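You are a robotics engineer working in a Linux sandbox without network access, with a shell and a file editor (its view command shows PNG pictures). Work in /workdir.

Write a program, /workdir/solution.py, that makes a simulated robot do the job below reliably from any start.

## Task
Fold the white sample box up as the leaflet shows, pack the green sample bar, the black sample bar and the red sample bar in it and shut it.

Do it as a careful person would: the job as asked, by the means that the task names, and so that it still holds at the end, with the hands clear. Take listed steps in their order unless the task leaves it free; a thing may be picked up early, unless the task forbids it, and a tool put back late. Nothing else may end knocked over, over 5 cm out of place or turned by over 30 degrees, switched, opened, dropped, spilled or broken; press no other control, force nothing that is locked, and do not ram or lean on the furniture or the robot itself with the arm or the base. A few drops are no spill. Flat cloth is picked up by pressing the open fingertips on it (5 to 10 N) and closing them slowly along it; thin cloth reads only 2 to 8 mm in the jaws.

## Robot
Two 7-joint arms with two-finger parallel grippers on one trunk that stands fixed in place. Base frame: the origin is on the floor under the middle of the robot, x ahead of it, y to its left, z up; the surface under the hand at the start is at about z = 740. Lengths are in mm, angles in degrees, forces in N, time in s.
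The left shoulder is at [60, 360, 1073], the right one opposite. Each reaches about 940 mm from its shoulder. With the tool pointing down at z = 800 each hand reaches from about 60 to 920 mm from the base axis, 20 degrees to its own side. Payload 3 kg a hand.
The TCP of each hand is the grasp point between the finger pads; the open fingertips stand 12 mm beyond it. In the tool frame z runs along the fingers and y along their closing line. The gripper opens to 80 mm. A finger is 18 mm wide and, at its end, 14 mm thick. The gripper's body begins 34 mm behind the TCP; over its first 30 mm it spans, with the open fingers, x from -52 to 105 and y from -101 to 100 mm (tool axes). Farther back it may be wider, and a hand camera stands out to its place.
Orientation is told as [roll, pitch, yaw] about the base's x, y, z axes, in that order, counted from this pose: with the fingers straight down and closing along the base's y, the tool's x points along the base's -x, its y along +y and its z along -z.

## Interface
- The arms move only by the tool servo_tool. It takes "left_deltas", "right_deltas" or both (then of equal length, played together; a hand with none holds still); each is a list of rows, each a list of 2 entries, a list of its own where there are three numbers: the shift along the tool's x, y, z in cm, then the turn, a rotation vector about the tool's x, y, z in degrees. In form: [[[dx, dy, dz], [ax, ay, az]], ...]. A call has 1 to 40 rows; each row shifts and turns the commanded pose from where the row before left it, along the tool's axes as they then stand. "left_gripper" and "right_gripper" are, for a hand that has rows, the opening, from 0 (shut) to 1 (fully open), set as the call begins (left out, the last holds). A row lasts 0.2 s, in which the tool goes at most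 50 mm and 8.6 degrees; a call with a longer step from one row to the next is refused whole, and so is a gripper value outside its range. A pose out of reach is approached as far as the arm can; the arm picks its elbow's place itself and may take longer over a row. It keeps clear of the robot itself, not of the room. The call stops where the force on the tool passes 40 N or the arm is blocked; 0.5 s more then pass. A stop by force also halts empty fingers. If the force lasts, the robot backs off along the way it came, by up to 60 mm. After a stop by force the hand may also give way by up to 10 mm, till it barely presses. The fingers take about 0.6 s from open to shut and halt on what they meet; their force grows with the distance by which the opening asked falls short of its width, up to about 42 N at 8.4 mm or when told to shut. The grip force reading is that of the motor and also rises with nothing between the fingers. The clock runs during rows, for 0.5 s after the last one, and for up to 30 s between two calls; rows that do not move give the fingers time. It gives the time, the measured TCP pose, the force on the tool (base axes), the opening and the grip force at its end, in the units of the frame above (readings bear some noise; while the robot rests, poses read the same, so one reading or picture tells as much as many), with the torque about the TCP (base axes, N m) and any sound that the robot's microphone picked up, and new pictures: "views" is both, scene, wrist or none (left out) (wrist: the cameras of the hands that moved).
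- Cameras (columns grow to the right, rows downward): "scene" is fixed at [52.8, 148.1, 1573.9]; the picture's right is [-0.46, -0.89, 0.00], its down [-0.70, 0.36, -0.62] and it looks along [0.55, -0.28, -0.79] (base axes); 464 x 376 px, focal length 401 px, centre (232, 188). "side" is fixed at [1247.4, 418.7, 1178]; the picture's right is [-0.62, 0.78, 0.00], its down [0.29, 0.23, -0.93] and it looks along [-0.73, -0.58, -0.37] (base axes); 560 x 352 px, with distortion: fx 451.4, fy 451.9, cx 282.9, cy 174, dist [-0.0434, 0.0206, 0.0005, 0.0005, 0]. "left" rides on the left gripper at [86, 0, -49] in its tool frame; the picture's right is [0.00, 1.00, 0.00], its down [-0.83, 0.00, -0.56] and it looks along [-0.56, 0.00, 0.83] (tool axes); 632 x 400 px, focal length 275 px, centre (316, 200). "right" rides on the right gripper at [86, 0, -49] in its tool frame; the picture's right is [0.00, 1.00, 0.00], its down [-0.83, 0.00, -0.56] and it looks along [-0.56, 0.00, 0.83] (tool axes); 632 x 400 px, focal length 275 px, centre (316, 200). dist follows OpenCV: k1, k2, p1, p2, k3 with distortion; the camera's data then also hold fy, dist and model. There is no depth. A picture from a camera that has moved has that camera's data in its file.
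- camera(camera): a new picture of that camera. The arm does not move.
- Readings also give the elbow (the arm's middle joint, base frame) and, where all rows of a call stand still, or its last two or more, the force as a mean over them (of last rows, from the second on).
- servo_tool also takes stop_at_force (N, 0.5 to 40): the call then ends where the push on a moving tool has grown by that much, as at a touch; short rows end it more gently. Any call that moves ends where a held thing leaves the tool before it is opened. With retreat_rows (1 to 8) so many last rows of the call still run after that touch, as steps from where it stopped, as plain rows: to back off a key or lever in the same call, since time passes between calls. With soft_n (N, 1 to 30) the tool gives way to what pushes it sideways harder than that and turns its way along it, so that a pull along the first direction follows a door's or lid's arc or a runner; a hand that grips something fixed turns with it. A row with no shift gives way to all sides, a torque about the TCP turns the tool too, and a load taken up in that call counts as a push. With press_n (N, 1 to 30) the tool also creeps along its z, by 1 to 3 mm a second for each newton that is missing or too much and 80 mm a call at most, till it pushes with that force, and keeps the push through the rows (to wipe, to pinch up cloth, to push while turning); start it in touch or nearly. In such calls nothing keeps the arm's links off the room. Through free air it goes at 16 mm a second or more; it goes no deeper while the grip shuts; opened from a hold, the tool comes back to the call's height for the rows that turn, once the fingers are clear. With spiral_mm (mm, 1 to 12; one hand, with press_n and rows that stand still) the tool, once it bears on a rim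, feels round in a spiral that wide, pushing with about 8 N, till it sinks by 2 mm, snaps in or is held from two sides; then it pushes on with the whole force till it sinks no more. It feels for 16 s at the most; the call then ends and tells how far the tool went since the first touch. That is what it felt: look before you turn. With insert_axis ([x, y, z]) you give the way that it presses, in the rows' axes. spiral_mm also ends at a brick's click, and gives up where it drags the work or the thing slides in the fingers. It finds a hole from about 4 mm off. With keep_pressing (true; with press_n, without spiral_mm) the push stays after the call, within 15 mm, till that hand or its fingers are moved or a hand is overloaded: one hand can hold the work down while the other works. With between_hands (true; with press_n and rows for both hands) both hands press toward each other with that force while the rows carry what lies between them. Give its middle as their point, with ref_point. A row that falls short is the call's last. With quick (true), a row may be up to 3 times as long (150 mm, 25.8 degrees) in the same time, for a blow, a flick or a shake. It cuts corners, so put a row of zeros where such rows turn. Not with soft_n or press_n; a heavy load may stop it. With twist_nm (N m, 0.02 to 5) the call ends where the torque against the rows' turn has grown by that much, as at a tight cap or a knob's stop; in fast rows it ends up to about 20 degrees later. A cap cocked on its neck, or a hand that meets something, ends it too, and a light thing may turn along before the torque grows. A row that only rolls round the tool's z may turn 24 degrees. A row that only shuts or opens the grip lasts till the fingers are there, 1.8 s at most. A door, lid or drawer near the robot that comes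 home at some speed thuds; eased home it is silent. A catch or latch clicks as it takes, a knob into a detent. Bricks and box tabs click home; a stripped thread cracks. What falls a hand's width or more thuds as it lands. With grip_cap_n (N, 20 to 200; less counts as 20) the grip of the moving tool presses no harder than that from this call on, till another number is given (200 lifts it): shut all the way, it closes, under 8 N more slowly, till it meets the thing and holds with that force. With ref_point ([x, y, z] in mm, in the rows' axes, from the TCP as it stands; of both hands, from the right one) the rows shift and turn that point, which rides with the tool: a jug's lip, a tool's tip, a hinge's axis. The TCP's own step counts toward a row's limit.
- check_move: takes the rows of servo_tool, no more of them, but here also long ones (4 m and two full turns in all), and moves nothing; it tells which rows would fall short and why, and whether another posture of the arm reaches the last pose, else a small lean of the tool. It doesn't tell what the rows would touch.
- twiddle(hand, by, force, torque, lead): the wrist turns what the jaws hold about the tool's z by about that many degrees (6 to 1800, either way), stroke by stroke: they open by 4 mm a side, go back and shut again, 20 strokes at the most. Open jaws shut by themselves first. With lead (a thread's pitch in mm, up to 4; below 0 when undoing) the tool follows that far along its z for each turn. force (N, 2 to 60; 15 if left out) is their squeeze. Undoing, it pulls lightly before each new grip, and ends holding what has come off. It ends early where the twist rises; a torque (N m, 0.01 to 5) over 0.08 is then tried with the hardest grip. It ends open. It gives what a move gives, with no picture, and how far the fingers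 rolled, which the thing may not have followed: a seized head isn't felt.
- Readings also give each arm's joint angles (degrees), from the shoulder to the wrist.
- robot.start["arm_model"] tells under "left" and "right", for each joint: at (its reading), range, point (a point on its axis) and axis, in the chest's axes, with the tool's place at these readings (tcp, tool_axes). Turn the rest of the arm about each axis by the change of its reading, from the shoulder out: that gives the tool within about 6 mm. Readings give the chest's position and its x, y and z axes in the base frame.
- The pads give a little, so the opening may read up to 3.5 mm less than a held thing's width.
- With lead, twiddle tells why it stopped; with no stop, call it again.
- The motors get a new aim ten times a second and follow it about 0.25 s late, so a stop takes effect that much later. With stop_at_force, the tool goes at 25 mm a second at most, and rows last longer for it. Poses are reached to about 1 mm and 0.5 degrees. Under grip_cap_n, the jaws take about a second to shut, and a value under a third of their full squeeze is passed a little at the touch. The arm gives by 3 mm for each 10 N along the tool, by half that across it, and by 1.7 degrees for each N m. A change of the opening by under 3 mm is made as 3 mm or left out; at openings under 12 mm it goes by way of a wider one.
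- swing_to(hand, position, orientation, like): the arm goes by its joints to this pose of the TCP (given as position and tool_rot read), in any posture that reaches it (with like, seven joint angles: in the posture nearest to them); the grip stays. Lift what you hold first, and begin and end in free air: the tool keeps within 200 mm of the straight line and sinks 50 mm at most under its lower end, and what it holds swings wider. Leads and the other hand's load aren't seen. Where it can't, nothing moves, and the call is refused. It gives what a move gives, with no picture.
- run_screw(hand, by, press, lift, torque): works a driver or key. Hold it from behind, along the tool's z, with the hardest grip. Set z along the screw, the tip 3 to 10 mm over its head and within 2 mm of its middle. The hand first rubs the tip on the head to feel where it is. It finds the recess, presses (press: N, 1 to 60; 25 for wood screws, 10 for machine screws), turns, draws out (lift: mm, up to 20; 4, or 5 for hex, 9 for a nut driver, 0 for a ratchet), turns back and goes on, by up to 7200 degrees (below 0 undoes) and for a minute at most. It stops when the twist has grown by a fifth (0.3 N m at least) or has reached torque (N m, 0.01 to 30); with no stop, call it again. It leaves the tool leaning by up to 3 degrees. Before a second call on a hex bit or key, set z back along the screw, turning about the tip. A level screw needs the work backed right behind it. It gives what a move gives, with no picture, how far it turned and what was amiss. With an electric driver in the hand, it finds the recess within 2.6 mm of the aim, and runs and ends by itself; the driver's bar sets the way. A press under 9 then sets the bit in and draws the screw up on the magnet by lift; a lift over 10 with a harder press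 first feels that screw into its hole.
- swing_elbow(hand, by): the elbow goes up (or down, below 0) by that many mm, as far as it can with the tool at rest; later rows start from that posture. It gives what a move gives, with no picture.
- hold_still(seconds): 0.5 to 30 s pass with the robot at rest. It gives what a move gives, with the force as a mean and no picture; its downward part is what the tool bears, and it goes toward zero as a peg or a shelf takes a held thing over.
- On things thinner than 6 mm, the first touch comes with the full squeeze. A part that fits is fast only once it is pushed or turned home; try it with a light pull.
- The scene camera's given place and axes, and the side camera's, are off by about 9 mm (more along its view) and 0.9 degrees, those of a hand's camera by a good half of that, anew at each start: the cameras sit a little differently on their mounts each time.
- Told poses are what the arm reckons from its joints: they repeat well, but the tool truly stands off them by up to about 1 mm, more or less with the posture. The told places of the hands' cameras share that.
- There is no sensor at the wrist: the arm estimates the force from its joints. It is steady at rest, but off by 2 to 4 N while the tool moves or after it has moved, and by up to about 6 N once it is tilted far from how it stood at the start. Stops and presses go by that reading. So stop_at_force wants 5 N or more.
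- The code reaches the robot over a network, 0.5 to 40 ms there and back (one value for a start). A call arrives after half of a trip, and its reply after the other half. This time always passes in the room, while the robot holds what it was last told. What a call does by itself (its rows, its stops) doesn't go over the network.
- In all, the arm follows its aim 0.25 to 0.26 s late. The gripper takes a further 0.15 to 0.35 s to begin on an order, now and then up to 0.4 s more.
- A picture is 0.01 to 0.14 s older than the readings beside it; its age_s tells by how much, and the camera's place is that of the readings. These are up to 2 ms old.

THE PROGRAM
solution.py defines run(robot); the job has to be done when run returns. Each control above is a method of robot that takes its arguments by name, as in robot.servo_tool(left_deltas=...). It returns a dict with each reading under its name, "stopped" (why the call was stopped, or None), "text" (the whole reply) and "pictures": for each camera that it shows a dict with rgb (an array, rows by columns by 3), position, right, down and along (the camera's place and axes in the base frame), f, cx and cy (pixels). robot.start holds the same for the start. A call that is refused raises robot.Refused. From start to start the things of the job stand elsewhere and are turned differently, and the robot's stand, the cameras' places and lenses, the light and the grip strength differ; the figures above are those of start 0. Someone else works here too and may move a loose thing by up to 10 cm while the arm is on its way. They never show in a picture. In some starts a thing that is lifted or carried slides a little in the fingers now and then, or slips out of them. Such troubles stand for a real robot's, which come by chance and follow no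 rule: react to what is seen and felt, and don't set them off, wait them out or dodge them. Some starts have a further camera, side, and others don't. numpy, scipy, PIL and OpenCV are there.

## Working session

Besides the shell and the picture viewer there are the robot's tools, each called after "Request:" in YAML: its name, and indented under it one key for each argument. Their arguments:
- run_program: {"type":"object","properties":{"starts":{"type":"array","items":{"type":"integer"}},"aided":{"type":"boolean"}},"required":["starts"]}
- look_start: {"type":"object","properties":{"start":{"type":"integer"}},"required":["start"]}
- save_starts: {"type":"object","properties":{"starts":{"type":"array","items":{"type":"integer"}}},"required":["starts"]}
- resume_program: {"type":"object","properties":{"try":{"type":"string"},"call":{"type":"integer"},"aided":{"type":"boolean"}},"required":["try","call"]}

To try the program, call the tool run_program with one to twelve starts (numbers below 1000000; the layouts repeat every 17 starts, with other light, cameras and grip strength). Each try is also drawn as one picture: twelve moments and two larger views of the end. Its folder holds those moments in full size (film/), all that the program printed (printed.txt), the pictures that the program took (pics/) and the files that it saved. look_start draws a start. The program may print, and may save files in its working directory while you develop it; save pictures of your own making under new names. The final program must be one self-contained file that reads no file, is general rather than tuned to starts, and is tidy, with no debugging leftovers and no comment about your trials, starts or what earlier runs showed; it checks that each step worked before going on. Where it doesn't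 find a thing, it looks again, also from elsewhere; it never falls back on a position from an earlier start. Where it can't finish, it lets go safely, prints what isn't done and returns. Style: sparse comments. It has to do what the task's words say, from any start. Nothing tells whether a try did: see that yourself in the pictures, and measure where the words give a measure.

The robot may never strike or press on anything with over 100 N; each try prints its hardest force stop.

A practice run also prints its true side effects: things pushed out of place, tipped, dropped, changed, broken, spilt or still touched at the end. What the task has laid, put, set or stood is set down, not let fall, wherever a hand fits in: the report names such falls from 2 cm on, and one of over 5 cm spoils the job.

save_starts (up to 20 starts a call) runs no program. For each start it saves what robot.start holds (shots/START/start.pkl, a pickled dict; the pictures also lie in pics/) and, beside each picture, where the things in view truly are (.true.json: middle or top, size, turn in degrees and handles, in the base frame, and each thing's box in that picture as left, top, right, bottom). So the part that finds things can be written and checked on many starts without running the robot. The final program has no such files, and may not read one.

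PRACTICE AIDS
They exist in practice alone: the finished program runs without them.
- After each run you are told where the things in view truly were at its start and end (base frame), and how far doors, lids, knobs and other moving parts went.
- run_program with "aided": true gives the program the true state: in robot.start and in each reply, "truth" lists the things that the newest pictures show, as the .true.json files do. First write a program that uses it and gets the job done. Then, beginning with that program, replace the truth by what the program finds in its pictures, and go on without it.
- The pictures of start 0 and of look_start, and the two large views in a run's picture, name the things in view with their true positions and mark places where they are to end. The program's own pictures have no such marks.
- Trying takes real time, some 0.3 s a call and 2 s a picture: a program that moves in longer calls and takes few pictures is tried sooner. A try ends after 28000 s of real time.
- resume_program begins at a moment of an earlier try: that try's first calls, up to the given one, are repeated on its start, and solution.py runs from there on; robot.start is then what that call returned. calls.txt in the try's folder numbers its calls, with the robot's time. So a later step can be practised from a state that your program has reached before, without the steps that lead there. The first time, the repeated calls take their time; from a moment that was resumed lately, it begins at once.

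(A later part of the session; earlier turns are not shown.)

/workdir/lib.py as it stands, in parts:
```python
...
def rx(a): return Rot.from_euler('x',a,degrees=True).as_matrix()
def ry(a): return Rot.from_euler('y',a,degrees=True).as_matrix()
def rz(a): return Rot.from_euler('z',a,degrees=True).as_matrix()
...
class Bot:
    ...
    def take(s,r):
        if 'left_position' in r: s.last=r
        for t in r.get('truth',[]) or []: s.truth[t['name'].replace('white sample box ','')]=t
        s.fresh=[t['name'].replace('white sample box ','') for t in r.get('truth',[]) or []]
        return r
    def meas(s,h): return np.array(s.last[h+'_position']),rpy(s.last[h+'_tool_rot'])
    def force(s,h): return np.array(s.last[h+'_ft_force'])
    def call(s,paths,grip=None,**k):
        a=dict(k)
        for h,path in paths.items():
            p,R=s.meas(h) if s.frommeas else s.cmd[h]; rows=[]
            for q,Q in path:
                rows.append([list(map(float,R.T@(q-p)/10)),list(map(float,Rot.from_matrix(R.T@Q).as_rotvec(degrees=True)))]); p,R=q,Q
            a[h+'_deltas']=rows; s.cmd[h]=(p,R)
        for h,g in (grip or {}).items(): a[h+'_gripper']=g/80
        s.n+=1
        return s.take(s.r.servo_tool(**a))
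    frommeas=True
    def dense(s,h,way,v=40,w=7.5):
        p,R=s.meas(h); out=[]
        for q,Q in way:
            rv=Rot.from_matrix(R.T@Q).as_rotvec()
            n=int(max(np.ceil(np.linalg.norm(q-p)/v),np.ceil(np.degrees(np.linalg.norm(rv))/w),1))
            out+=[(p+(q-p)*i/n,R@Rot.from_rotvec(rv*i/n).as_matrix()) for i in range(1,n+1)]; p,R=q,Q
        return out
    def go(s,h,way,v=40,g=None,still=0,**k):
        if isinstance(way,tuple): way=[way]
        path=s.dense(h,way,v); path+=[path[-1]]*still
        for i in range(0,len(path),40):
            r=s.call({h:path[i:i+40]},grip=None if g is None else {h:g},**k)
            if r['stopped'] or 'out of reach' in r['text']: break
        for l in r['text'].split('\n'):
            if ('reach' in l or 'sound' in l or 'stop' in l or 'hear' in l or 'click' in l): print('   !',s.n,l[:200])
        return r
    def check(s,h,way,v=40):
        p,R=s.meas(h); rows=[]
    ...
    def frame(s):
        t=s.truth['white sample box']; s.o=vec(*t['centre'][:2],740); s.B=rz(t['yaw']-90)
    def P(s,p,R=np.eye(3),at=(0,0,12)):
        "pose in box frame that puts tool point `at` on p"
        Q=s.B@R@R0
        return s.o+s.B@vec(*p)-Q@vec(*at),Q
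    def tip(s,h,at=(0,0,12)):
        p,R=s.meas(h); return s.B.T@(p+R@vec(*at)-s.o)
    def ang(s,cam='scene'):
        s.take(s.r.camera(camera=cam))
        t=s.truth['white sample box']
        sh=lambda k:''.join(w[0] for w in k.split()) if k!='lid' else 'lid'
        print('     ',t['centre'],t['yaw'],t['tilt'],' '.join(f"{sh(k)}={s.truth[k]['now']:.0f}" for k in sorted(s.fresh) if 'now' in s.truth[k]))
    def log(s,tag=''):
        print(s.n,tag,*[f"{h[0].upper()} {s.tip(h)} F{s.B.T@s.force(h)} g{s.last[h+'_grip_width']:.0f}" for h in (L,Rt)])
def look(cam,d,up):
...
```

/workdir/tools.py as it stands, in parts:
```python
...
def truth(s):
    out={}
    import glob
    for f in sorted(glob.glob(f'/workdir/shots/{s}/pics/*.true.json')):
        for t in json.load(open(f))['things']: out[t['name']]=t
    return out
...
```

View /workdir/v/a.png

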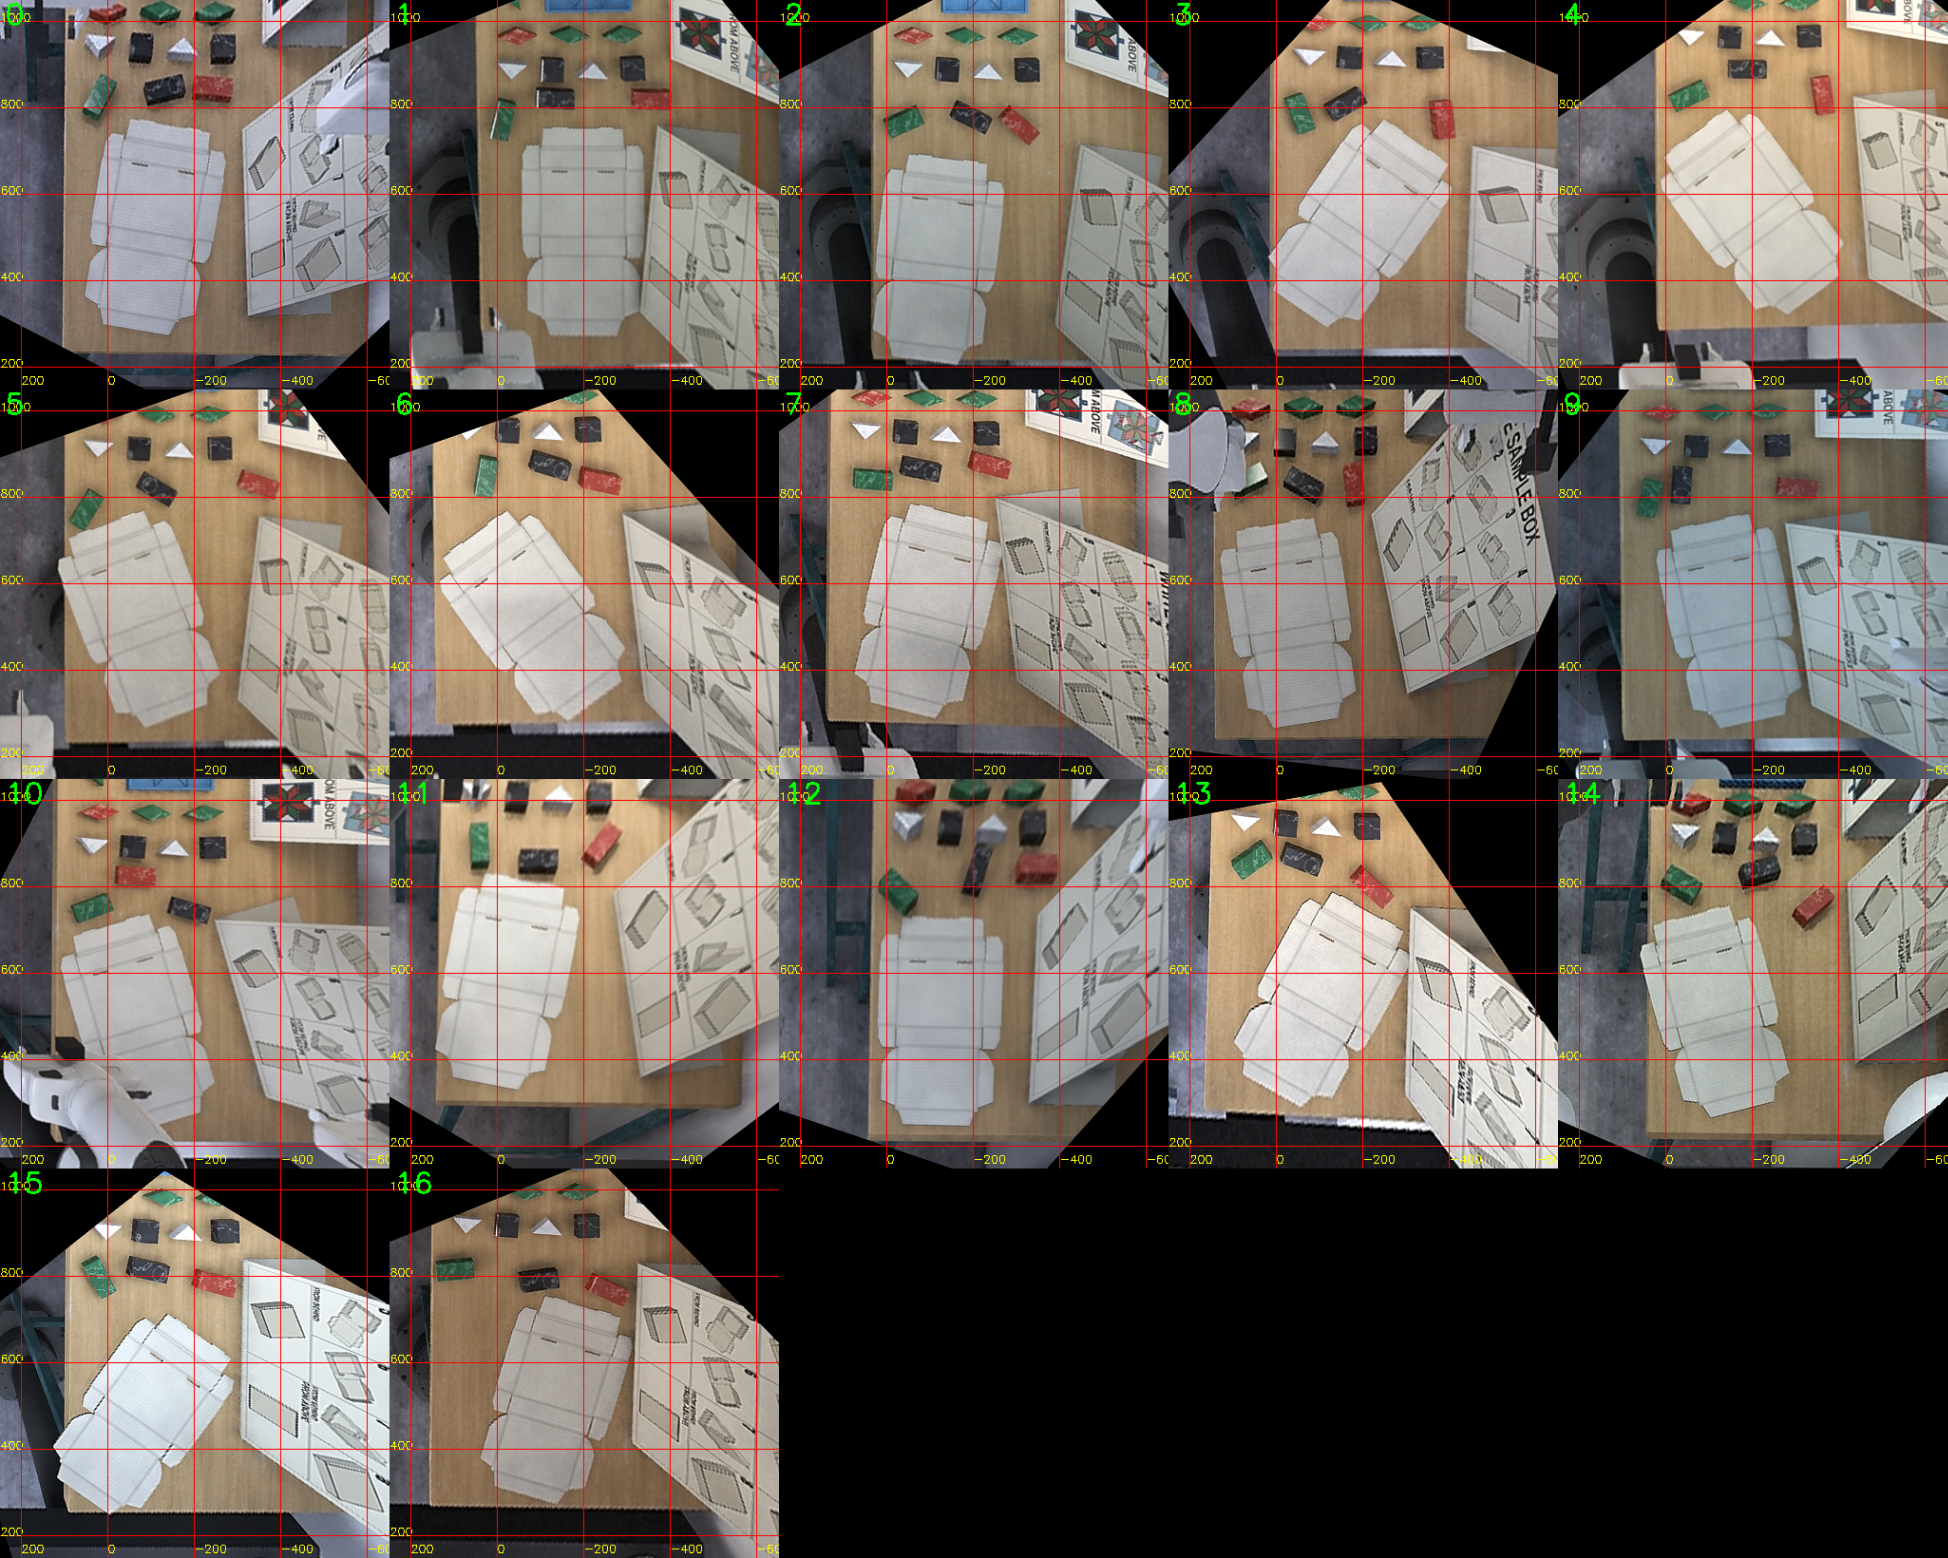

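```bash
cd /workdir
python3 - <<'E'
s=open('lib.py').read()
s=s.replace("p,R=s.meas(h) if s.frommeas else s.cmd[h]; rows=[]","p,R=s.cmd[h]; rows=[]")
s=s.replace("        return s.take(s.r.servo_tool(**a))\n    frommeas=True\n","""        r=s.take(s.r.servo_tool(**a))
        if r['stopped'] or 'out of reach' in r['text']:
            for h in paths: s.cmd[h]=s.meas(h)
        for l in r['text'].split('\\n'):
            if ':' not in l[:26] or any(w in l for w in ('reach','sound','stop','hear','click')): print('   !',s.n,l[:160])
        return r
""")
s=s.replace("p,R=s.meas(h); out=[]","p,R=s.cmd[h]; out=[]")
s=s.replace("""        for l in r['text'].split('\\n'):
            if ('reach' in l or 'sound' in l or 'stop' in l or 'hear' in l or 'click' in l): print('   !',s.n,l[:200])
""","")
open('lib.py','w').write(s)
E
cat > e.py <<'E'
def run(robot):
    b=Bot(robot); b.frame()
    b.go(L,b.P((40,330,220)),g=0)
    b.go(Rt,[b.P((-55,-60,290)),b.P((-55,-60,100),ry(-20)),b.P((-55,-60,12),ry(-20))],g=0)
    b.go(Rt,b.P((-55,-60,-5),ry(-20)),v=5); b.log('press')
    at=(0,-14,12)
    def C(th,r,lean=0): return b.P((30,96+r*np.cos(np.radians(th)),1.5+r*np.sin(np.radians(th))-2*max(0,np.cos(np.radians(th)))),rx(-lean),at)
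    b.go(L,[b.P((30,250,60)),b.P((30,146,8),at=at),C(0,49)],still=1); b.log()
    b.go(L,C(0,41),v=3,still=1); b.log(); 
    for a0,a1 in [(0,15),(15,30),(30,45),(45,60),(60,75),(75,88)]:
        b.go(L,[C(t,np.interp(t,[0,35,70],[41,40,33]),np.interp(t,[0,5,25,60,90],[0,0,15,15,0])) for t in np.linspace(a0,a1,5)[1:]]); b.log(a1); b.ang('side')
    for a in (88,100,110,120,130):
        b.go(L,[C(t,33) for t in np.linspace(75,a,6)]); b.log(a); b.ang('side')
        b.go(L,[C(t,33) for t in np.linspace(a,70,6)]+[C(45,60)]); b.log('off'); b.ang('side')
    robot.hold_still(seconds=20); b.ang('side')
E
cat lib.py e.py > solution.py; cat > last.sh <<'E'
cat $(ls -d /workdir/runs/* | tail -1)/printed.txt
E
```

```text
(no output)
```

Request:
run_program:
  starts: [0]
  aided: true

```text
start 0: the program ran to its end; ended at 60 s after 39 calls; force stops 0; side effects: carton is still touched; picture: runs/007_start0/film.png
truly, at the start (base frame, mm): white sample box middle [585.0, -111.0, 741.0], turned 81.0 degrees; green sample bar middle [807.0, 24.0, 749.0], turned -118.0 degrees; white sample box inside top [584.0, -111.0, 743.0], turned 81.0 degrees; black sample bar middle [825.0, -121.0, 749.0], turned -166.0 degrees; red sample bar middle [829.0, -229.0, 749.0], turned -4.0 degrees; sample box leaflet middle [538.0, -405.0, 873.0], turned -177.0 degrees; white sample box left back ear middle [470.0, -212.0, 741.0], turned to 0.0 degrees (shut 90.0, open 0.0); white sample box left side middle [567.0, -228.0, 741.0], turned to 0.0 degrees (shut 90.0, open 0.0); white sample box left lid wing middle [377.0, -187.0, 741.0], turned to 0.0 degrees (shut 90.0, open 0.0); white sample box right side middle [604.0, 6.0, 741.0], turned to 0.0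 degrees (shut 90.0, open 0.0); white sample box right back ear middle [507.0, 21.0, 741.0], turned to 0.0 degrees (shut 90.0, open 0.0); white sample box right front ear middle [703.0, -10.0, 741.0], turned to -0.0 degrees (shut 90.0, open 0.0); white sample box left front ear middle [666.0, -243.0, 741.0], turned to -0.0 degrees (shut 90.0, open 0.0); white sample box back wall middle [488.0, -95.0, 741.0], turned to -0.0 degrees (shut 90.0, open 0.0); white sample box lid middle [396.0, -81.0, 741.0], turned to 0.0 degrees (shut 90.0, open 0.0); white sample box right lid wing middle [411.0, 26.0, 741.0], turned to 0.0 degrees (shut 90.0, open 0.0)
truly, at the end (base frame, mm): white sample box middle [586.0, -110.0, 741.0], turned 81.0 degrees; green sample bar middle [807.0, 24.0, 749.0], turned -118.0 degrees; white sample box inside top [585.0, -110.0, 743.0], turned 81.0 degrees; black sample bar middle [825.0, -121.0, 749.0], turned -166.0 degrees; red sample bar middle [829.0, -229.0, 749.0], turned -4.0 degrees; white sample box right side middle [605.0, 6.0, 742.0], turned to 0.0 degrees (shut 90.0, open 0.0); white sample box left back ear middle [471.0, -211.0, 742.0], turned to 0.0 degrees (shut 90.0, open 0.0); white sample box back wall middle [489.0, -94.0, 742.0], turned to 0.0 degrees (shut 90.0, open 0.0); white sample box left side middle [567.0, -227.0, 742.0], turned to 0.0 degrees (shut 90.0, open 0.0); white sample box right front ear middle [704.0, -10.0, 742.0], turned to -0.0 degrees (shut 90.0, open 0.0); white sample box right back ear middle [509.0, 22.0, 742.0], turned to 0.0 degrees (shut 90.0, open 0.0); white sample box left lid wing middle [377.0, -186.0, 742.0], turned to 0.0 degrees (shut 90.0, open 0.0); white sample box lid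 middle [398.0, -79.0, 742.0], turned to -0.0 degrees (shut 90.0, open 0.0); white sample box front wall middle [683.0, -126.0, 742.0], turned to -0.0 degrees (shut 90.0, open 0.0); white sample box left front ear middle [666.0, -243.0, 742.0], turned to -0.0 degrees (shut 90.0, open 0.0); white sample box wall top middle [708.0, -130.0, 742.0], turned to -0.0 degrees (shut 90.0, open 0.0)
truly, parts that move: white sample box left back ear turns from 90 (shut) to 0 (open) degrees: 0 at the start, 0 to 0 on the way, 0 at the end; white sample box left side turns from 90 (shut) to 0 (open) degrees: 0 at the start, 0 to 0 on the way, 0 at the end; white sample box left lid wing turns from 90 (shut) to 0 (open) degrees: 0 at the start, 0 to 0 on the way, 0 at the end; white sample box right side turns from 90 (shut) to 0 (open) degrees: 0 at the start, 0 to 11.2 on the way, 0 at the end; white sample box right back ear turns from 90 (shut) to 0 (open) degrees: 0 at the start, 0 to 0 on the way, 0 at the end; white sample box right front ear turns from 90 (shut) to 0 (open) degrees: -0 at the start, -0 to -0 on the way, -0 at the end; white sample box left front ear turns from 90 (shut) to 0 (open) degrees: -0 at the start, -0 to -0 on the way, -0 at the end; white sample box back wall turns from 90 (shut) to 0 (open) degrees: -0 at the start, -0 to -0 on the way, 0 at the end
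0 wt=-0
   ! 13 left joints allow a turn about the tool's z of: [260.0, -130.0]
13 off L [ 28.6 152.4  43.1] F[-0.7 -0.9  0.7] g0 R [-54.4 -59.4   5.4] F[-2.  -4.2 27.8] g0
      [586.0, -111.0, 741.0] 81.0 0 bw=0 fw=-0 lbe=0 lfe=-0 llw=0 ls=0 lid=-0 rbe=0 rfe=-0 rs=0 wt=-0
   ! 14 left joints allow a turn about the tool's z of: [260.0, -120.0]
14 100 L [ 29.3 104.3  34.2] F[-0.5  0.6 -0.5] g0 R [-54.4 -59.3   5.4] F[-2.5 -2.7 28.1] g0
      [586.0, -111.0, 741.0] 81.0 0 bw=0 fw=-0 iw=-0 lbe=0 llw=0 ls=0 lid=-0 rbe=0 rfe=-0 rs=0 wt=-0
   ! 15 left joints allow a turn about the tool's z of: [260.0, -130.0]
15 off L [ 29.8 152.3  41.9] F[-1.6  1.1  1.1] g0 R [-54.4 -59.3   5.4] F[-2.1 -2.6 28. ] g0
      [586.0, -111.0, 741.0] 81.0 0 bw=0 fw=-0 lbe=0 lfe=-0 llw=0 ls=0 lid=-0 rbe=0 rfe=-0 rs=0 wt=-0
   ! 16 left joints allow a turn about the tool's z of: [260.0, -120.0]
16 110 L [30.1 98.3 31.9] F[-0.6  0.6  0.9] g0 R [-54.5 -59.3   5.3] F[-2.4 -2.6 28.3] g0
      [586.0, -111.0, 741.0] 81.0 0 bw=0 fw=-0 iw=-0 lbe=0 llw=0 ls=0 lid=-0 rbe=0 rfe=-0 rs=0 wt=-0
   ! 17 left joints allow a turn about the tool's z of: [260.0, -130.0]
17 off L [ 30.5 152.5  42.4] F[ 0.1 -0.7  0.7] g0 R [-54.4 -59.3   5.3] F[-1.7 -1.4 27.6] g0
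      [586.0, -111.0, 741.0] 81.0 0 bw=0 fw=-0 lbe=0 lfe=-0 llw=0 ls=0 lid=-0 rbe=0 rfe=-0 rs=0 wt=-0
   ! 18 left joints allow a turn about the tool's z of: [260.0, -120.0]
18 120 L [30.1 93.8 29.9] F[-0.6  1.5 -0.5] g0 R [-54.4 -59.3   5.3] F[-2.4 -2.4 28.1] g0
      [586.0, -111.0, 741.0] 81.0 0 bw=0 fw=-0 iw=-0 lbe=0 llw=0 ls=0 lid=-0 rbe=0 rfe=-0 rs=0 wt=-0
   ! 19 left joints allow a turn about the tool's z of: [260.0, -130.0]
19 off L [ 30.1 151.7  41.9] F[-0.9 -0.3 -0.6] g0 R [-54.4 -59.2   5.3] F[-2.7 -2.4 29. ] g0
      [586.0, -110.0, 741.0] 81.0 0 bw=0 fw=-0 lbe=0 lfe=-0 llw=0 ls=0 lid=-0 rbe=0 rfe=-0 rs=0 wt=-0
   ! 20 left joints allow a turn about the tool's z of: [260.0, -120.0]
20 130 L [29.8 88.3 26.9] F[-0.2  0.3 -1. ] g0 R [-54.4 -59.2   5.3] F[-2.  -2.4 27.9] g0
      [586.0, -110.0, 741.0] 81.0 0 bw=0 fw=-0 iw=-0 lbe=0 llw=0 ls=0 lid=-0 rbe=0 rfe=-0 rs=0 wt=-0
   ! 21 left joints allow a turn about the tool's z of: [260.0, -130.0]
21 off L [ 29.6 152.2  42.5] F[-2.2  0.2  0.4] g0 R [-54.4 -59.2   5.3] F[-1.9 -2.2 27.8] g0
      [586.0, -110.0, 741.0] 81.0 0 bw=0 fw=-0 lbe=0 lfe=-0 llw=0 ls=0 lid=-0 rbe=0 rfe=-0 rs=0 wt=-0
      [586.0, -110.0, 741.0] 81.0 0 bw=0 fw=-0 lbe=0 lfe=-0 llw=0 ls=0 lid=-0 rbe=0 rfe=-0 rs=0 wt=-0
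```

```bash
cd /workdir; sh last.sh | head -22
```

```text
   ! 1 left joints allow a turn about the tool's z of: [240.0, -120.0]
   ! 2 right joints allow a turn about the tool's z of: [140.0, -320.0]
   ! 3 right joints allow a turn about the tool's z of: [150.0, -320.0]
3 press L [ 39.1 330.4 220.2] F[-0.5 -1.6  0. ] g0 R [-54.8 -59.9   5.4] F[-3.8 -5.  28.8] g0
   ! 4 left joints allow a turn about the tool's z of: [260.0, -130.0]
4  L [ 29.4 158.6   0.5] F[-1.1  0.2  1.7] g0 R [-54.7 -59.8   5.4] F[-3.2 -3.9 28.7] g0
   ! 5 left joints allow a turn about the tool's z of: [260.0, -130.0]
5  L [ 29.9 153.4   0.2] F[-2.8  2.5  3.2] g0 R [-54.6 -59.8   5.4] F[-3.  -4.3 28.4] g0
   ! 6 left joints allow a turn about the tool's z of: [260.0, -130.0]
6 15 L [ 29.8 152.2   7.2] F[ 2.3  5.1 -2.6] g0 R [-54.6 -59.8   5.4] F[-3.3 -5.3 29.3] g0
      [586.0, -111.0, 741.0] 81.0 0 bw=0 fw=-0 lbe=0 lfe=-0 llw=0 ls=0 lid=-0 rbe=0 rfe=-0 rs=11 wt=-0
   ! 7 left joints allow a turn about the tool's z of: [260.0, -130.0]
7 30 L [ 29.8 144.7  16.9] F[-0.8 -0.  -0.4] g0 R [-54.5 -59.8   5.4] F[-2.7 -4.1 28.1] g0
      [586.0, -111.0, 741.0] 81.0 0 bw=0 fw=-0 lbe=0 lfe=-0 llw=0 ls=0 lid=-0 rbe=0 rfe=-0 rs=-0 wt=-0
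   ! 8 left joints allow a turn about the tool's z of: [260.0, -130.0]
8 45 L [ 29.8 136.7  24.1] F[-0.9 -0.1 -0.5] g0 R [-54.5 -59.8   5.4] F[-2.7 -4.2 28.7] g0
      [586.0, -111.0, 741.0] 81.0 0 bw=0 fw=-0 lbe=0 lfe=-0 llw=0 ls=0 lid=-0 rbe=0 rfe=-0 rs=-0 wt=-0
   ! 9 left joints allow a turn about the tool's z of: [260.0, -130.0]
9 60 L [ 29.5 127.8  27.9] F[-1.5  1.5 -1.6] g0 R [-54.5 -59.7   5.4] F[-2.7 -4.2 28.2] g0
      [586.0, -111.0, 741.0] 81.0 0 bw=0 fw=-0 lbe=0 lfe=-0 llw=0 ls=0 lid=-0 rbe=0 rfe=-0 rs=0 wt=-0
   ! 10 left joints allow a turn about the tool's z of: [260.0, -130.0]
10 75 L [ 29.6 118.8  31.9] F[-1.4  1.7 -0.3] g0 R [-54.5 -59.6   5.4] F[-2.5 -3.4 28.5] g0
```

```bash
cd /workdir; python3 - <<'E'
s=open('lib.py').read()
s=s.replace("if ':' not in l[:26] or any(","if ('allow' not in l and ':' not in l[:26]) or any(")
s=s.replace("""print(s.n,tag,*[f"{h[0].upper()} {s.tip(h)} F{s.B.T@s.force(h)} g{s.last[h+'_grip_width']:.0f}" for h in (L,Rt)])""",
"""print(s.n,tag,*[f"{h[0].upper()}{s.tip(h)} F{(s.B.T@s.force(h)).round().astype(int)} g{s.last[h+'_grip_width']:.0f}" for h in (L,Rt)])""")
s=s.replace("if 'now' in s.truth[k]))","if abs(s.truth[k].get('now',0))>.7))")
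open('lib.py','w').write(s)
E
cat > e.py <<'E'
def run(robot):
    b=Bot(robot); b.frame()
    b.go(L,b.P((40,330,220)),g=0)
    b.go(Rt,[b.P((-55,-60,290)),b.P((-55,-60,100),ry(-20)),b.P((-55,-60,12),ry(-20))],g=0)
    b.go(Rt,b.P((-55,-60,-5),ry(-20)),v=5); b.log('press')
    at=(0,-14,12)
    def C(th,r,lean=0): return b.P((30,96+r*np.cos(np.radians(th)),1.5+r*np.sin(np.radians(th))-2*max(0,np.cos(np.radians(th)))),rx(-lean),at)
    b.go(L,[b.P((30,250,60)),b.P((30,146,8),at=at),C(0,49)],still=1); b.log()
    r=41
    for i in range(8):
        b.go(L,C(0,r),v=3,still=2); b.log(r)
        f=(b.B.T@b.force(L))[1]
        if f>14: break
        r-=1.5
    for a0,a1 in [(0,15),(15,30),(30,45),(45,60),(60,75),(75,88)]:
        b.go(L,[C(t,np.interp(t,[0,35,70],[r,r,32])) for t in np.linspace(a0,a1,5)[1:]]); b.log(a1); b.ang('side')
    for a in (88,100,110,120,130):
        b.go(L,[C(t,33) for t in np.linspace(75,a,6)]); b.log(a); b.ang('side')
        b.go(L,[C(t,33) for t in np.linspace(a,70,6)]+[C(45,60)]); b.ang('side')
    robot.hold_still(seconds=20); b.ang('side')
E
cat lib.py e.py > solution.py
```

```text
(no output)
```

Request:
run_program:
  starts: [0]
  aided: true

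```text
start 0: the program ran to its end; ended at 66 s after 44 calls; force stops 0; side effects: carton is still touched; picture: runs/008_start0/film.png
truly, at the start (base frame, mm): white sample box middle [585.0, -111.0, 741.0], turned 81.0 degrees; green sample bar middle [807.0, 24.0, 749.0], turned -118.0 degrees; white sample box inside top [584.0, -111.0, 743.0], turned 81.0 degrees; black sample bar middle [825.0, -121.0, 749.0], turned -166.0 degrees; red sample bar middle [829.0, -229.0, 749.0], turned -4.0 degrees; sample box leaflet middle [538.0, -405.0, 873.0], turned -177.0 degrees; white sample box left back ear middle [470.0, -212.0, 741.0], turned to 0.0 degrees (shut 90.0, open 0.0); white sample box left side middle [567.0, -228.0, 741.0], turned to 0.0 degrees (shut 90.0, open 0.0); white sample box left lid wing middle [377.0, -187.0, 741.0], turned to 0.0 degrees (shut 90.0, open 0.0); white sample box right side middle [604.0, 6.0, 741.0], turned to 0.0 degrees (shut 90.0, open 0.0); white sample box right back ear middle [507.0, 21.0, 741.0], turned to 0.0 degrees (shut 90.0, open 0.0); white sample box right front ear middle [703.0, -10.0, 741.0], turned to -0.0 degrees (shut 90.0, open 0.0); white sample box left front ear middle [666.0, -243.0, 741.0], turned to -0.0 degrees (shut 90.0, open 0.0); white sample box back wall middle [488.0, -95.0, 741.0], turned to -0.0 degrees (shut 90.0, open 0.0); white sample box lid middle [396.0, -81.0, 741.0], turned to 0.0 degrees (shut 90.0, open 0.0); white sample box right lid wing middle [411.0, 26.0, 741.0], turned to 0.0 degrees (shut 90.0, open 0.0)
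truly, at the end (base frame, mm): white sample box middle [587.0, -112.0, 741.0], turned 80.0 degrees; green sample bar middle [807.0, 24.0, 749.0], turned -118.0 degrees; white sample box inside top [585.0, -111.0, 743.0], turned 80.0 degrees; black sample bar middle [825.0, -121.0, 749.0], turned -166.0 degrees; red sample bar middle [829.0, -229.0, 749.0], turned -4.0 degrees; white sample box right side middle [606.0, -1.0, 756.0], turned to 41.9 degrees (shut 90.0, open 0.0); white sample box left back ear middle [470.0, -211.0, 742.0], turned to 0.0 degrees (shut 90.0, open 0.0); white sample box back wall middle [490.0, -94.0, 741.0], turned to 0.0 degrees (shut 90.0, open 0.0); white sample box left side middle [566.0, -228.0, 742.0], turned to 0.0 degrees (shut 90.0, open 0.0); white sample box right front ear middle [705.0, -19.0, 756.0], turned to -0.0 degrees (shut 90.0, open 0.0); white sample box right back ear middle [510.0, 16.0, 756.0], turned to 0.0 degrees (shut 90.0, open 0.0); white sample box left lid wing middle [376.0, -184.0, 741.0], turned to 0.0 degrees (shut 90.0, open 0.0); white sample box lid middle [398.0, -78.0, 742.0], turned to -0.0 degrees (shut 90.0, open 0.0); white sample box front wall middle [683.0, -129.0, 742.0], turned to -0.0 degrees (shut 90.0, open 0.0); white sample box left front ear middle [665.0, -246.0, 742.0], turned to -0.0 degrees (shut 90.0, open 0.0); white sample box wall top middle [708.0, -133.0, 742.0], turned to -0.0 degrees (shut 90.0, open 0.0)
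truly, parts that move: white sample box left back ear turns from 90 (shut) to 0 (open) degrees: 0 at the start, 0 to 0 on the way, 0 at the end; white sample box left side turns from 90 (shut) to 0 (open) degrees: 0 at the start, 0 to 0 on the way, 0 at the end; white sample box left lid wing turns from 90 (shut) to 0 (open) degrees: 0 at the start, 0 to 0 on the way, 0 at the end; white sample box right side turns from 90 (shut) to 0 (open) degrees: 0 at the start, 0 to 84.6 on the way, 41.9 at the end; white sample box right back ear turns from 90 (shut) to 0 (open) degrees: 0 at the start, 0 to 0 on the way, 0 at the end; white sample box right front ear turns from 90 (shut) to 0 (open) degrees: -0 at the start, -0 to -0 on the way, -0 at the end; white sample box left front ear turns from 90 (shut) to 0 (open) degrees: -0 at the start, -0 to -0 on the way, -0 at the end; white sample box back wall turns from 90 (shut) to 0 (open) degrees: -0 at the start, -0 to -0 on the way, 0 at the end
3 press L[ 39.1 330.4 220.2] F[ 0 -2  0] g0 R[-54.8 -59.9   5.4] F[-4 -5 29] g0
4  L[ 29.4 158.6   0.5] F[-1  0  2] g0 R[-54.7 -59.8   5.4] F[-3 -4 29] g0
5 41 L[ 29.9 153.4   0.2] F[-2  3  3] g0 R[-54.6 -59.7   5.4] F[-3 -4 28] g0
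6 39.5 L[ 30.  153.2   0.2] F[-2  5  3] g0 R[-54.6 -59.7   5.4] F[-3 -4 28] g0
7 38.0 L[ 30.  153.    0.2] F[-1  8  3] g0 R[-54.6 -59.7   5.4] F[-3 -5 28] g0
8 36.5 L[ 30.8 152.5   0.3] F[-3 10  3] g0 R[-54.6 -59.9   5.4] F[-3 -5 28] g0
9 35.0 L[ 31.  152.2   0.3] F[-1 11  3] g0 R[-54.6 -60.    5.4] F[-3 -5 29] g0
10 33.5 L[ 31.7 151.5   0.4] F[ 0 14  2] g0 R[-54.6 -60.2   5.4] F[-3 -5 29] g0
11 15 L[ 31.8 150.    7.3] F[ 3 13 -3] g0 R[-54.6 -60.4   5.4] F[-4 -6 30] g0
      [586.0, -112.0, 741.0] 80.0 0 rs=9
12 30 L[ 32.1 147.1  16.2] F[ 3 14 -1] g0 R[-54.7 -60.8   5.5] F[-4 -7 30] g0
      [586.0, -112.0, 741.0] 80.0 0 rs=22
13 45 L[ 32.5 141.8  25.2] F[ 3 15  4] g0 R[-54.7 -61.1   5.5] F[-4 -8 30] g0
      [586.0, -113.0, 741.0] 80.0 0 rs=36
14 60 L[ 32.5 133.4  33.9] F[ 1 14  9] g0 R[-54.7 -61.3   5.5] F[-3 -7 29] g0
      [586.0, -113.0, 741.0] 80.0 0 rs=52
15 75 L[ 31.1 120.3  34. ] F[0 5 5] g0 R[-54.7 -61.3   5.5] F[-4 -7 30] g0
      [586.0, -113.0, 741.0] 80.0 0 rs=74
16 88 L[ 30.7 112.6  35.4] F[0 3 3] g0 R[-54.7 -61.2   5.5] F[-4 -7 29] g0
      [586.0, -113.0, 741.0] 80.0 0 rs=84
17 88 L[ 30.2 112.4  34.8] F[0 5 0] g0 R[-54.7 -61.1   5.5] F[-4 -7 29] g0
      [586.0, -113.0, 741.0] 80.0 0 rs=85
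      [586.0, -113.0, 741.0] 80.0 0 rs=44
19 100 L[ 29.5 103.8  34. ] F[-1  0  0] g0 R[-54.6 -60.7   5.5] F[-3 -6 30] g0
      [586.0, -113.0, 741.0] 80.0 0 rs=44
      [586.0, -113.0, 741.0] 80.0 0 rs=43
21 110 L[30.2 98.2 32.2] F[-1  0 -1] g0 R[-54.5 -60.4   5.5] F[-2 -5 29] g0
      [586.0, -112.0, 741.0] 80.0 0 rs=43
      [586.0, -112.0, 741.0] 80.0 0 rs=42
23 120 L[29.6 92.9 29.9] F[-1  0  0] g0 R[-54.7 -60.3   5.5] F[-1 -4 28] g0
      [586.0, -112.0, 741.0] 80.0 0 rs=42
      [586.0, -112.0, 741.0] 80.0 0 rs=42
25 130 L[29.9 88.3 27.2] F[-2  0  0] g0 R[-54.7 -60.    5.5] F[-1 -4 28] g0
      [586.0, -112.0, 741.0] 80.0 0 rs=42
      [586.0, -112.0, 741.0] 80.0 0 rs=42
      [587.0, -112.0, 741.0] 80.0 0 rs=42
```

```bash
cd /workdir; sh last.sh | head -14
```

```text
3 press L[ 39.1 330.4 220.2] F[ 0 -2  0] g0 R[-54.8 -59.9   5.4] F[-4 -5 29] g0
4  L[ 29.4 158.6   0.5] F[-1  0  2] g0 R[-54.7 -59.8   5.4] F[-3 -4 29] g0
5 41 L[ 29.9 153.4   0.2] F[-2  3  3] g0 R[-54.6 -59.7   5.4] F[-3 -4 28] g0
6 39.5 L[ 30.  153.2   0.2] F[-2  5  3] g0 R[-54.6 -59.7   5.4] F[-3 -4 28] g0
7 38.0 L[ 30.  153.    0.2] F[-1  8  3] g0 R[-54.6 -59.7   5.4] F[-3 -5 28] g0
8 36.5 L[ 30.8 152.5   0.3] F[-3 10  3] g0 R[-54.6 -59.9   5.4] F[-3 -5 28] g0
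9 35.0 L[ 31.  152.2   0.3] F[-1 11  3] g0 R[-54.6 -60.    5.4] F[-3 -5 29] g0
10 33.5 L[ 31.7 151.5   0.4] F[ 0 14  2] g0 R[-54.6 -60.2   5.4] F[-3 -5 29] g0
11 15 L[ 31.8 150.    7.3] F[ 3 13 -3] g0 R[-54.6 -60.4   5.4] F[-4 -6 30] g0
      [586.0, -112.0, 741.0] 80.0 0 rs=9
12 30 L[ 32.1 147.1  16.2] F[ 3 14 -1] g0 R[-54.7 -60.8   5.5] F[-4 -7 30] g0
      [586.0, -112.0, 741.0] 80.0 0 rs=22
13 45 L[ 32.5 141.8  25.2] F[ 3 15  4] g0 R[-54.7 -61.1   5.5] F[-4 -8 30] g0
      [586.0, -113.0, 741.0] 80.0 0 rs=36
```

```bash
cd /workdir
cat > e.py <<'E'
def run(robot):
    import os; print(os.getcwd(),os.path.exists('/workdir/lib.py'))
    b=Bot(robot); b.frame()
    b.go(L,b.P((40,330,220)),g=0)
    b.go(Rt,[b.P((-55,-70,290)),b.P((-55,-70,100),ry(-25)),b.P((-55,-70,12),ry(-25))],g=0)
    b.go(Rt,b.P((-55,-70,-5),ry(-25)),v=5); b.log('press')
    at=(0,-14,12)
    def C(th,r,lean=0): return b.P((50,96+r*np.cos(np.radians(th)),1.5+r*np.sin(np.radians(th))-2*max(0,np.cos(np.radians(th)))),rz(-90*0),at)
    b.go(L,[b.P((50,250,60)),b.P((50,146,8),at=at),C(0,49)],still=1); b.log()
    r=33.5
    b.go(L,C(0,r),v=3,still=2); b.log(r)
    b.go(L,[C(t,33) for t in np.linspace(0,75,20)[1:]]); b.log(); b.ang('side')
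    for a in (110,130,150,170,190):
        b.go(L,[C(t,33) for t in np.linspace(75,a,10)]); b.log(a); b.ang('side')
        b.go(L,[C(t,33) for t in np.linspace(a,50,10)]); b.ang('side')
    robot.hold_still(seconds=20); b.ang('side')
E
cat lib.py e.py > solution.py
```

```text
(no output)
```

Request:
run_program:
  starts: [0]
  aided: true

```text
start 0: the program ran to its end; ended at 63 s after 29 calls; force stops 1, the hardest at 40 N; side effects: carton is still touched; picture: runs/009_start0/film.png
truly, at the start (base frame, mm): white sample box middle [585.0, -111.0, 741.0], turned 81.0 degrees; green sample bar middle [807.0, 24.0, 749.0], turned -118.0 degrees; white sample box inside top [584.0, -111.0, 743.0], turned 81.0 degrees; black sample bar middle [825.0, -121.0, 749.0], turned -166.0 degrees; red sample bar middle [829.0, -229.0, 749.0], turned -4.0 degrees; sample box leaflet middle [538.0, -405.0, 873.0], turned -177.0 degrees; white sample box left back ear middle [470.0, -212.0, 741.0], turned to 0.0 degrees (shut 90.0, open 0.0); white sample box left side middle [567.0, -228.0, 741.0], turned to 0.0 degrees (shut 90.0, open 0.0); white sample box left lid wing middle [377.0, -187.0, 741.0], turned to 0.0 degrees (shut 90.0, open 0.0); white sample box right side middle [604.0, 6.0, 741.0], turned to 0.0 degrees (shut 90.0, open 0.0); white sample box right back ear middle [507.0, 21.0, 741.0], turned to 0.0 degrees (shut 90.0, open 0.0); white sample box right front ear middle [703.0, -10.0, 741.0], turned to -0.0 degrees (shut 90.0, open 0.0); white sample box left front ear middle [666.0, -243.0, 741.0], turned to -0.0 degrees (shut 90.0, open 0.0); white sample box back wall middle [488.0, -95.0, 741.0], turned to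 -0.0 degrees (shut 90.0, open 0.0); white sample box lid middle [396.0, -81.0, 741.0], turned to 0.0 degrees (shut 90.0, open 0.0); white sample box right lid wing middle [411.0, 26.0, 741.0], turned to 0.0 degrees (shut 90.0, open 0.0)
truly, at the end (base frame, mm): white sample box middle [589.0, -118.0, 741.0], turned 79.0 degrees; green sample bar middle [807.0, 24.0, 749.0], turned -118.0 degrees; white sample box inside top [587.0, -117.0, 743.0], turned 79.0 degrees; black sample bar middle [825.0, -121.0, 749.0], turned -166.0 degrees; red sample bar middle [829.0, -229.0, 749.0], turned -4.0 degrees; white sample box right side middle [608.0, -21.0, 763.0], turned to 83.6 degrees (shut 90.0, open 0.0); white sample box left back ear middle [470.0, -214.0, 742.0], turned to 0.0 degrees (shut 90.0, open 0.0); white sample box right front ear middle [707.0, -31.0, 762.0], turned to -21.1 degrees (shut 90.0, open 0.0); white sample box back wall middle [493.0, -98.0, 742.0], turned to 0.0 degrees (shut 90.0, open 0.0); white sample box left side middle [566.0, -234.0, 742.0], turned to 0.0 degrees (shut 90.0, open 0.0); white sample box right back ear middle [516.0, 7.0, 762.0], turned to -21.1 degrees (shut 90.0, open 0.0); white sample box left lid wing middle [377.0, -186.0, 742.0], turned to 0.0 degrees (shut 90.0, open 0.0); white sample box lid middle [401.0, -80.0, 742.0], turned to -0.0 degrees (shut 90.0, open 0.0); white sample box front wall middle [685.0, -137.0, 742.0], turned to 0.1 degrees (shut 90.0, open 0.0); white sample box wall top middle [710.0, -142.0, 742.0], turned to -0.0 degrees (shut 90.0, open 0.0); white sample box left front ear middle [664.0, -253.0, 742.0], turned to 0.0 degrees (shut 90.0, open 0.0)
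truly, parts that move: white sample box left back ear turns from 90 (shut) to 0 (open) degrees: 0 at the start, 0 to 0 on the way, 0 at the end; white sample box left side turns from 90 (shut) to 0 (open) degrees: 0 at the start, 0 to 0 on the way, 0 at the end; white sample box left lid wing turns from 90 (shut) to 0 (open) degrees: 0 at the start, 0 to 0 on the way, 0 at the end; white sample box right side turns from 90 (shut) to 0 (open) degrees: 0 at the start, 0 to 147.3 on the way, 83.6 at the end; white sample box right back ear turns from 90 (shut) to 0 (open) degrees: 0 at the start, -33 to 0 on the way, -21.1 at the end; white sample box right front ear turns from 90 (shut) to 0 (open) degrees: -0 at the start, -32.8 to -0 on the way, -21.1 at the end; white sample box left front ear turns from 90 (shut) to 0 (open) degrees: -0 at the start, -0 to -0 on the way, 0 at the end; white sample box back wall turns from 90 (shut) to 0 (open) degrees: -0 at the start, -0 to -0 on the way, 0 at the end
/workdir/runs/009_start0 True
3 press L[ 38.9 330.4 220.3] F[-1  0  0] g0 R[-55.2 -70.3   6.2] F[-3 -6 33] g0
4  L[ 49.9 158.9   0.3] F[ 0 -1  3] g0 R[-55.1 -70.    6.2] F[-3 -6 34] g0
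5 33.5 L[ 50.9 152.4   0.2] F[-2 16  5] g0 R[-55.1 -70.1   6.2] F[-3 -6 33] g0
6  L[ 50.9 121.6  34.8] F[2 3 2] g0 R[-55.2 -70.8   6.2] F[-3 -8 34] g0
      [586.0, -112.0, 741.0] 80.0 0 rs=73
7 110 L[ 50.5 101.   33.6] F[1 4 3] g0 R[-55.1 -70.7   6.2] F[-3 -7 34] g0
      [586.0, -112.0, 741.0] 80.0 0 rs=104
      [586.0, -112.0, 741.0] 80.0 0 rs=58
9 130 L[50.2 89.5 28.9] F[-1  4  2] g0 R[-55.  -70.2   6.2] F[-2 -6 33] g0
      [587.0, -112.0, 741.0] 80.0 0 rs=127
      [587.0, -112.0, 741.0] 80.0 0 rs=64
11 150 L[50.1 83.3 23.6] F[-7  6 10] g0 R[-54.9 -69.9   6.2] F[-1 -5 33] g0
      [587.0, -112.0, 741.0] 80.0 0 rbe=-8 rfe=-8 rs=139
      [587.0, -112.0, 741.0] 80.0 0 rbe=-1 rfe=-1 rs=72
13 170 L[51.  79.9 19.2] F[-12   9  23] g0 R[-54.7 -69.8   6.3] F[ 0 -4 32] g0
      [587.0, -112.0, 741.0] 80.0 0 rbe=-24 rfe=-24 rs=146
      [587.0, -112.0, 741.0] 80.0 0 rbe=-14 rfe=-14 rs=78
   ! 15 stops so far: 1, the hardest at 40 N
   ! 15 stopped in row 10 (left hand): the force on the tool passed its limit at 40 N (the readings are from after the stop); the commanded pose is now the measured one
15 190 L[53.8 79.6 19.3] F[1 5 8] g9 R[-53.5 -70.4   6.8] F[-1 -4  4] g0
      [589.0, -119.0, 741.0] 78.0 0 rbe=-33 rfe=-33 rs=147
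   ! 16 stops so far: 1, the hardest at 40 N
      [589.0, -118.0, 741.0] 79.0 0 rbe=-21 rfe=-21 rs=84
      [589.0, -118.0, 741.0] 79.0 0 rbe=-21 rfe=-21 rs=84
```

```bash
cd /workdir; cat > e.py <<'E'
def run(robot):
    b=Bot(robot); b.frame()
    b.go(L,b.P((40,330,220)),g=0)
    b.go(Rt,[b.P((-55,-70,290)),b.P((-55,-70,100),ry(-25)),b.P((-55,-70,12),ry(-25))],g=0)
    b.go(Rt,b.P((-55,-70,-3),ry(-25)),v=5); b.log('press')
    at=(0,-14,12)
    def C(th,r,lean=0): return b.P((50,96+r*np.cos(np.radians(th)),1.5+r*np.sin(np.radians(th))-2*max(0,np.cos(np.radians(th)))),rz(-90*0),at)
    b.go(L,[b.P((50,250,60)),b.P((50,146,8),at=at),C(0,49)],still=1)
    r=33.5
    b.go(L,C(0,r),v=3,still=2)
    b.go(L,[C(t,33) for t in np.linspace(0,75,20)[1:]])
    for a,w in ((110,0),(110,0),(110,30),(133,0),(133,0),(133,5),(133,30),(133,90)):
        b.go(L,[C(t,33) for t in np.linspace(55,a,10)]); b.log((a,w)); b.ang('side')
        while w>0: robot.hold_still(seconds=min(w,30)); w-=30
        b.go(L,[C(t,33) for t in np.linspace(a,45,16)]); b.ang('side')
    for i in range(2): robot.hold_still(seconds=20); b.ang('side')
E
cat lib.py e.py > solution.py
```

```text
(no output)
```

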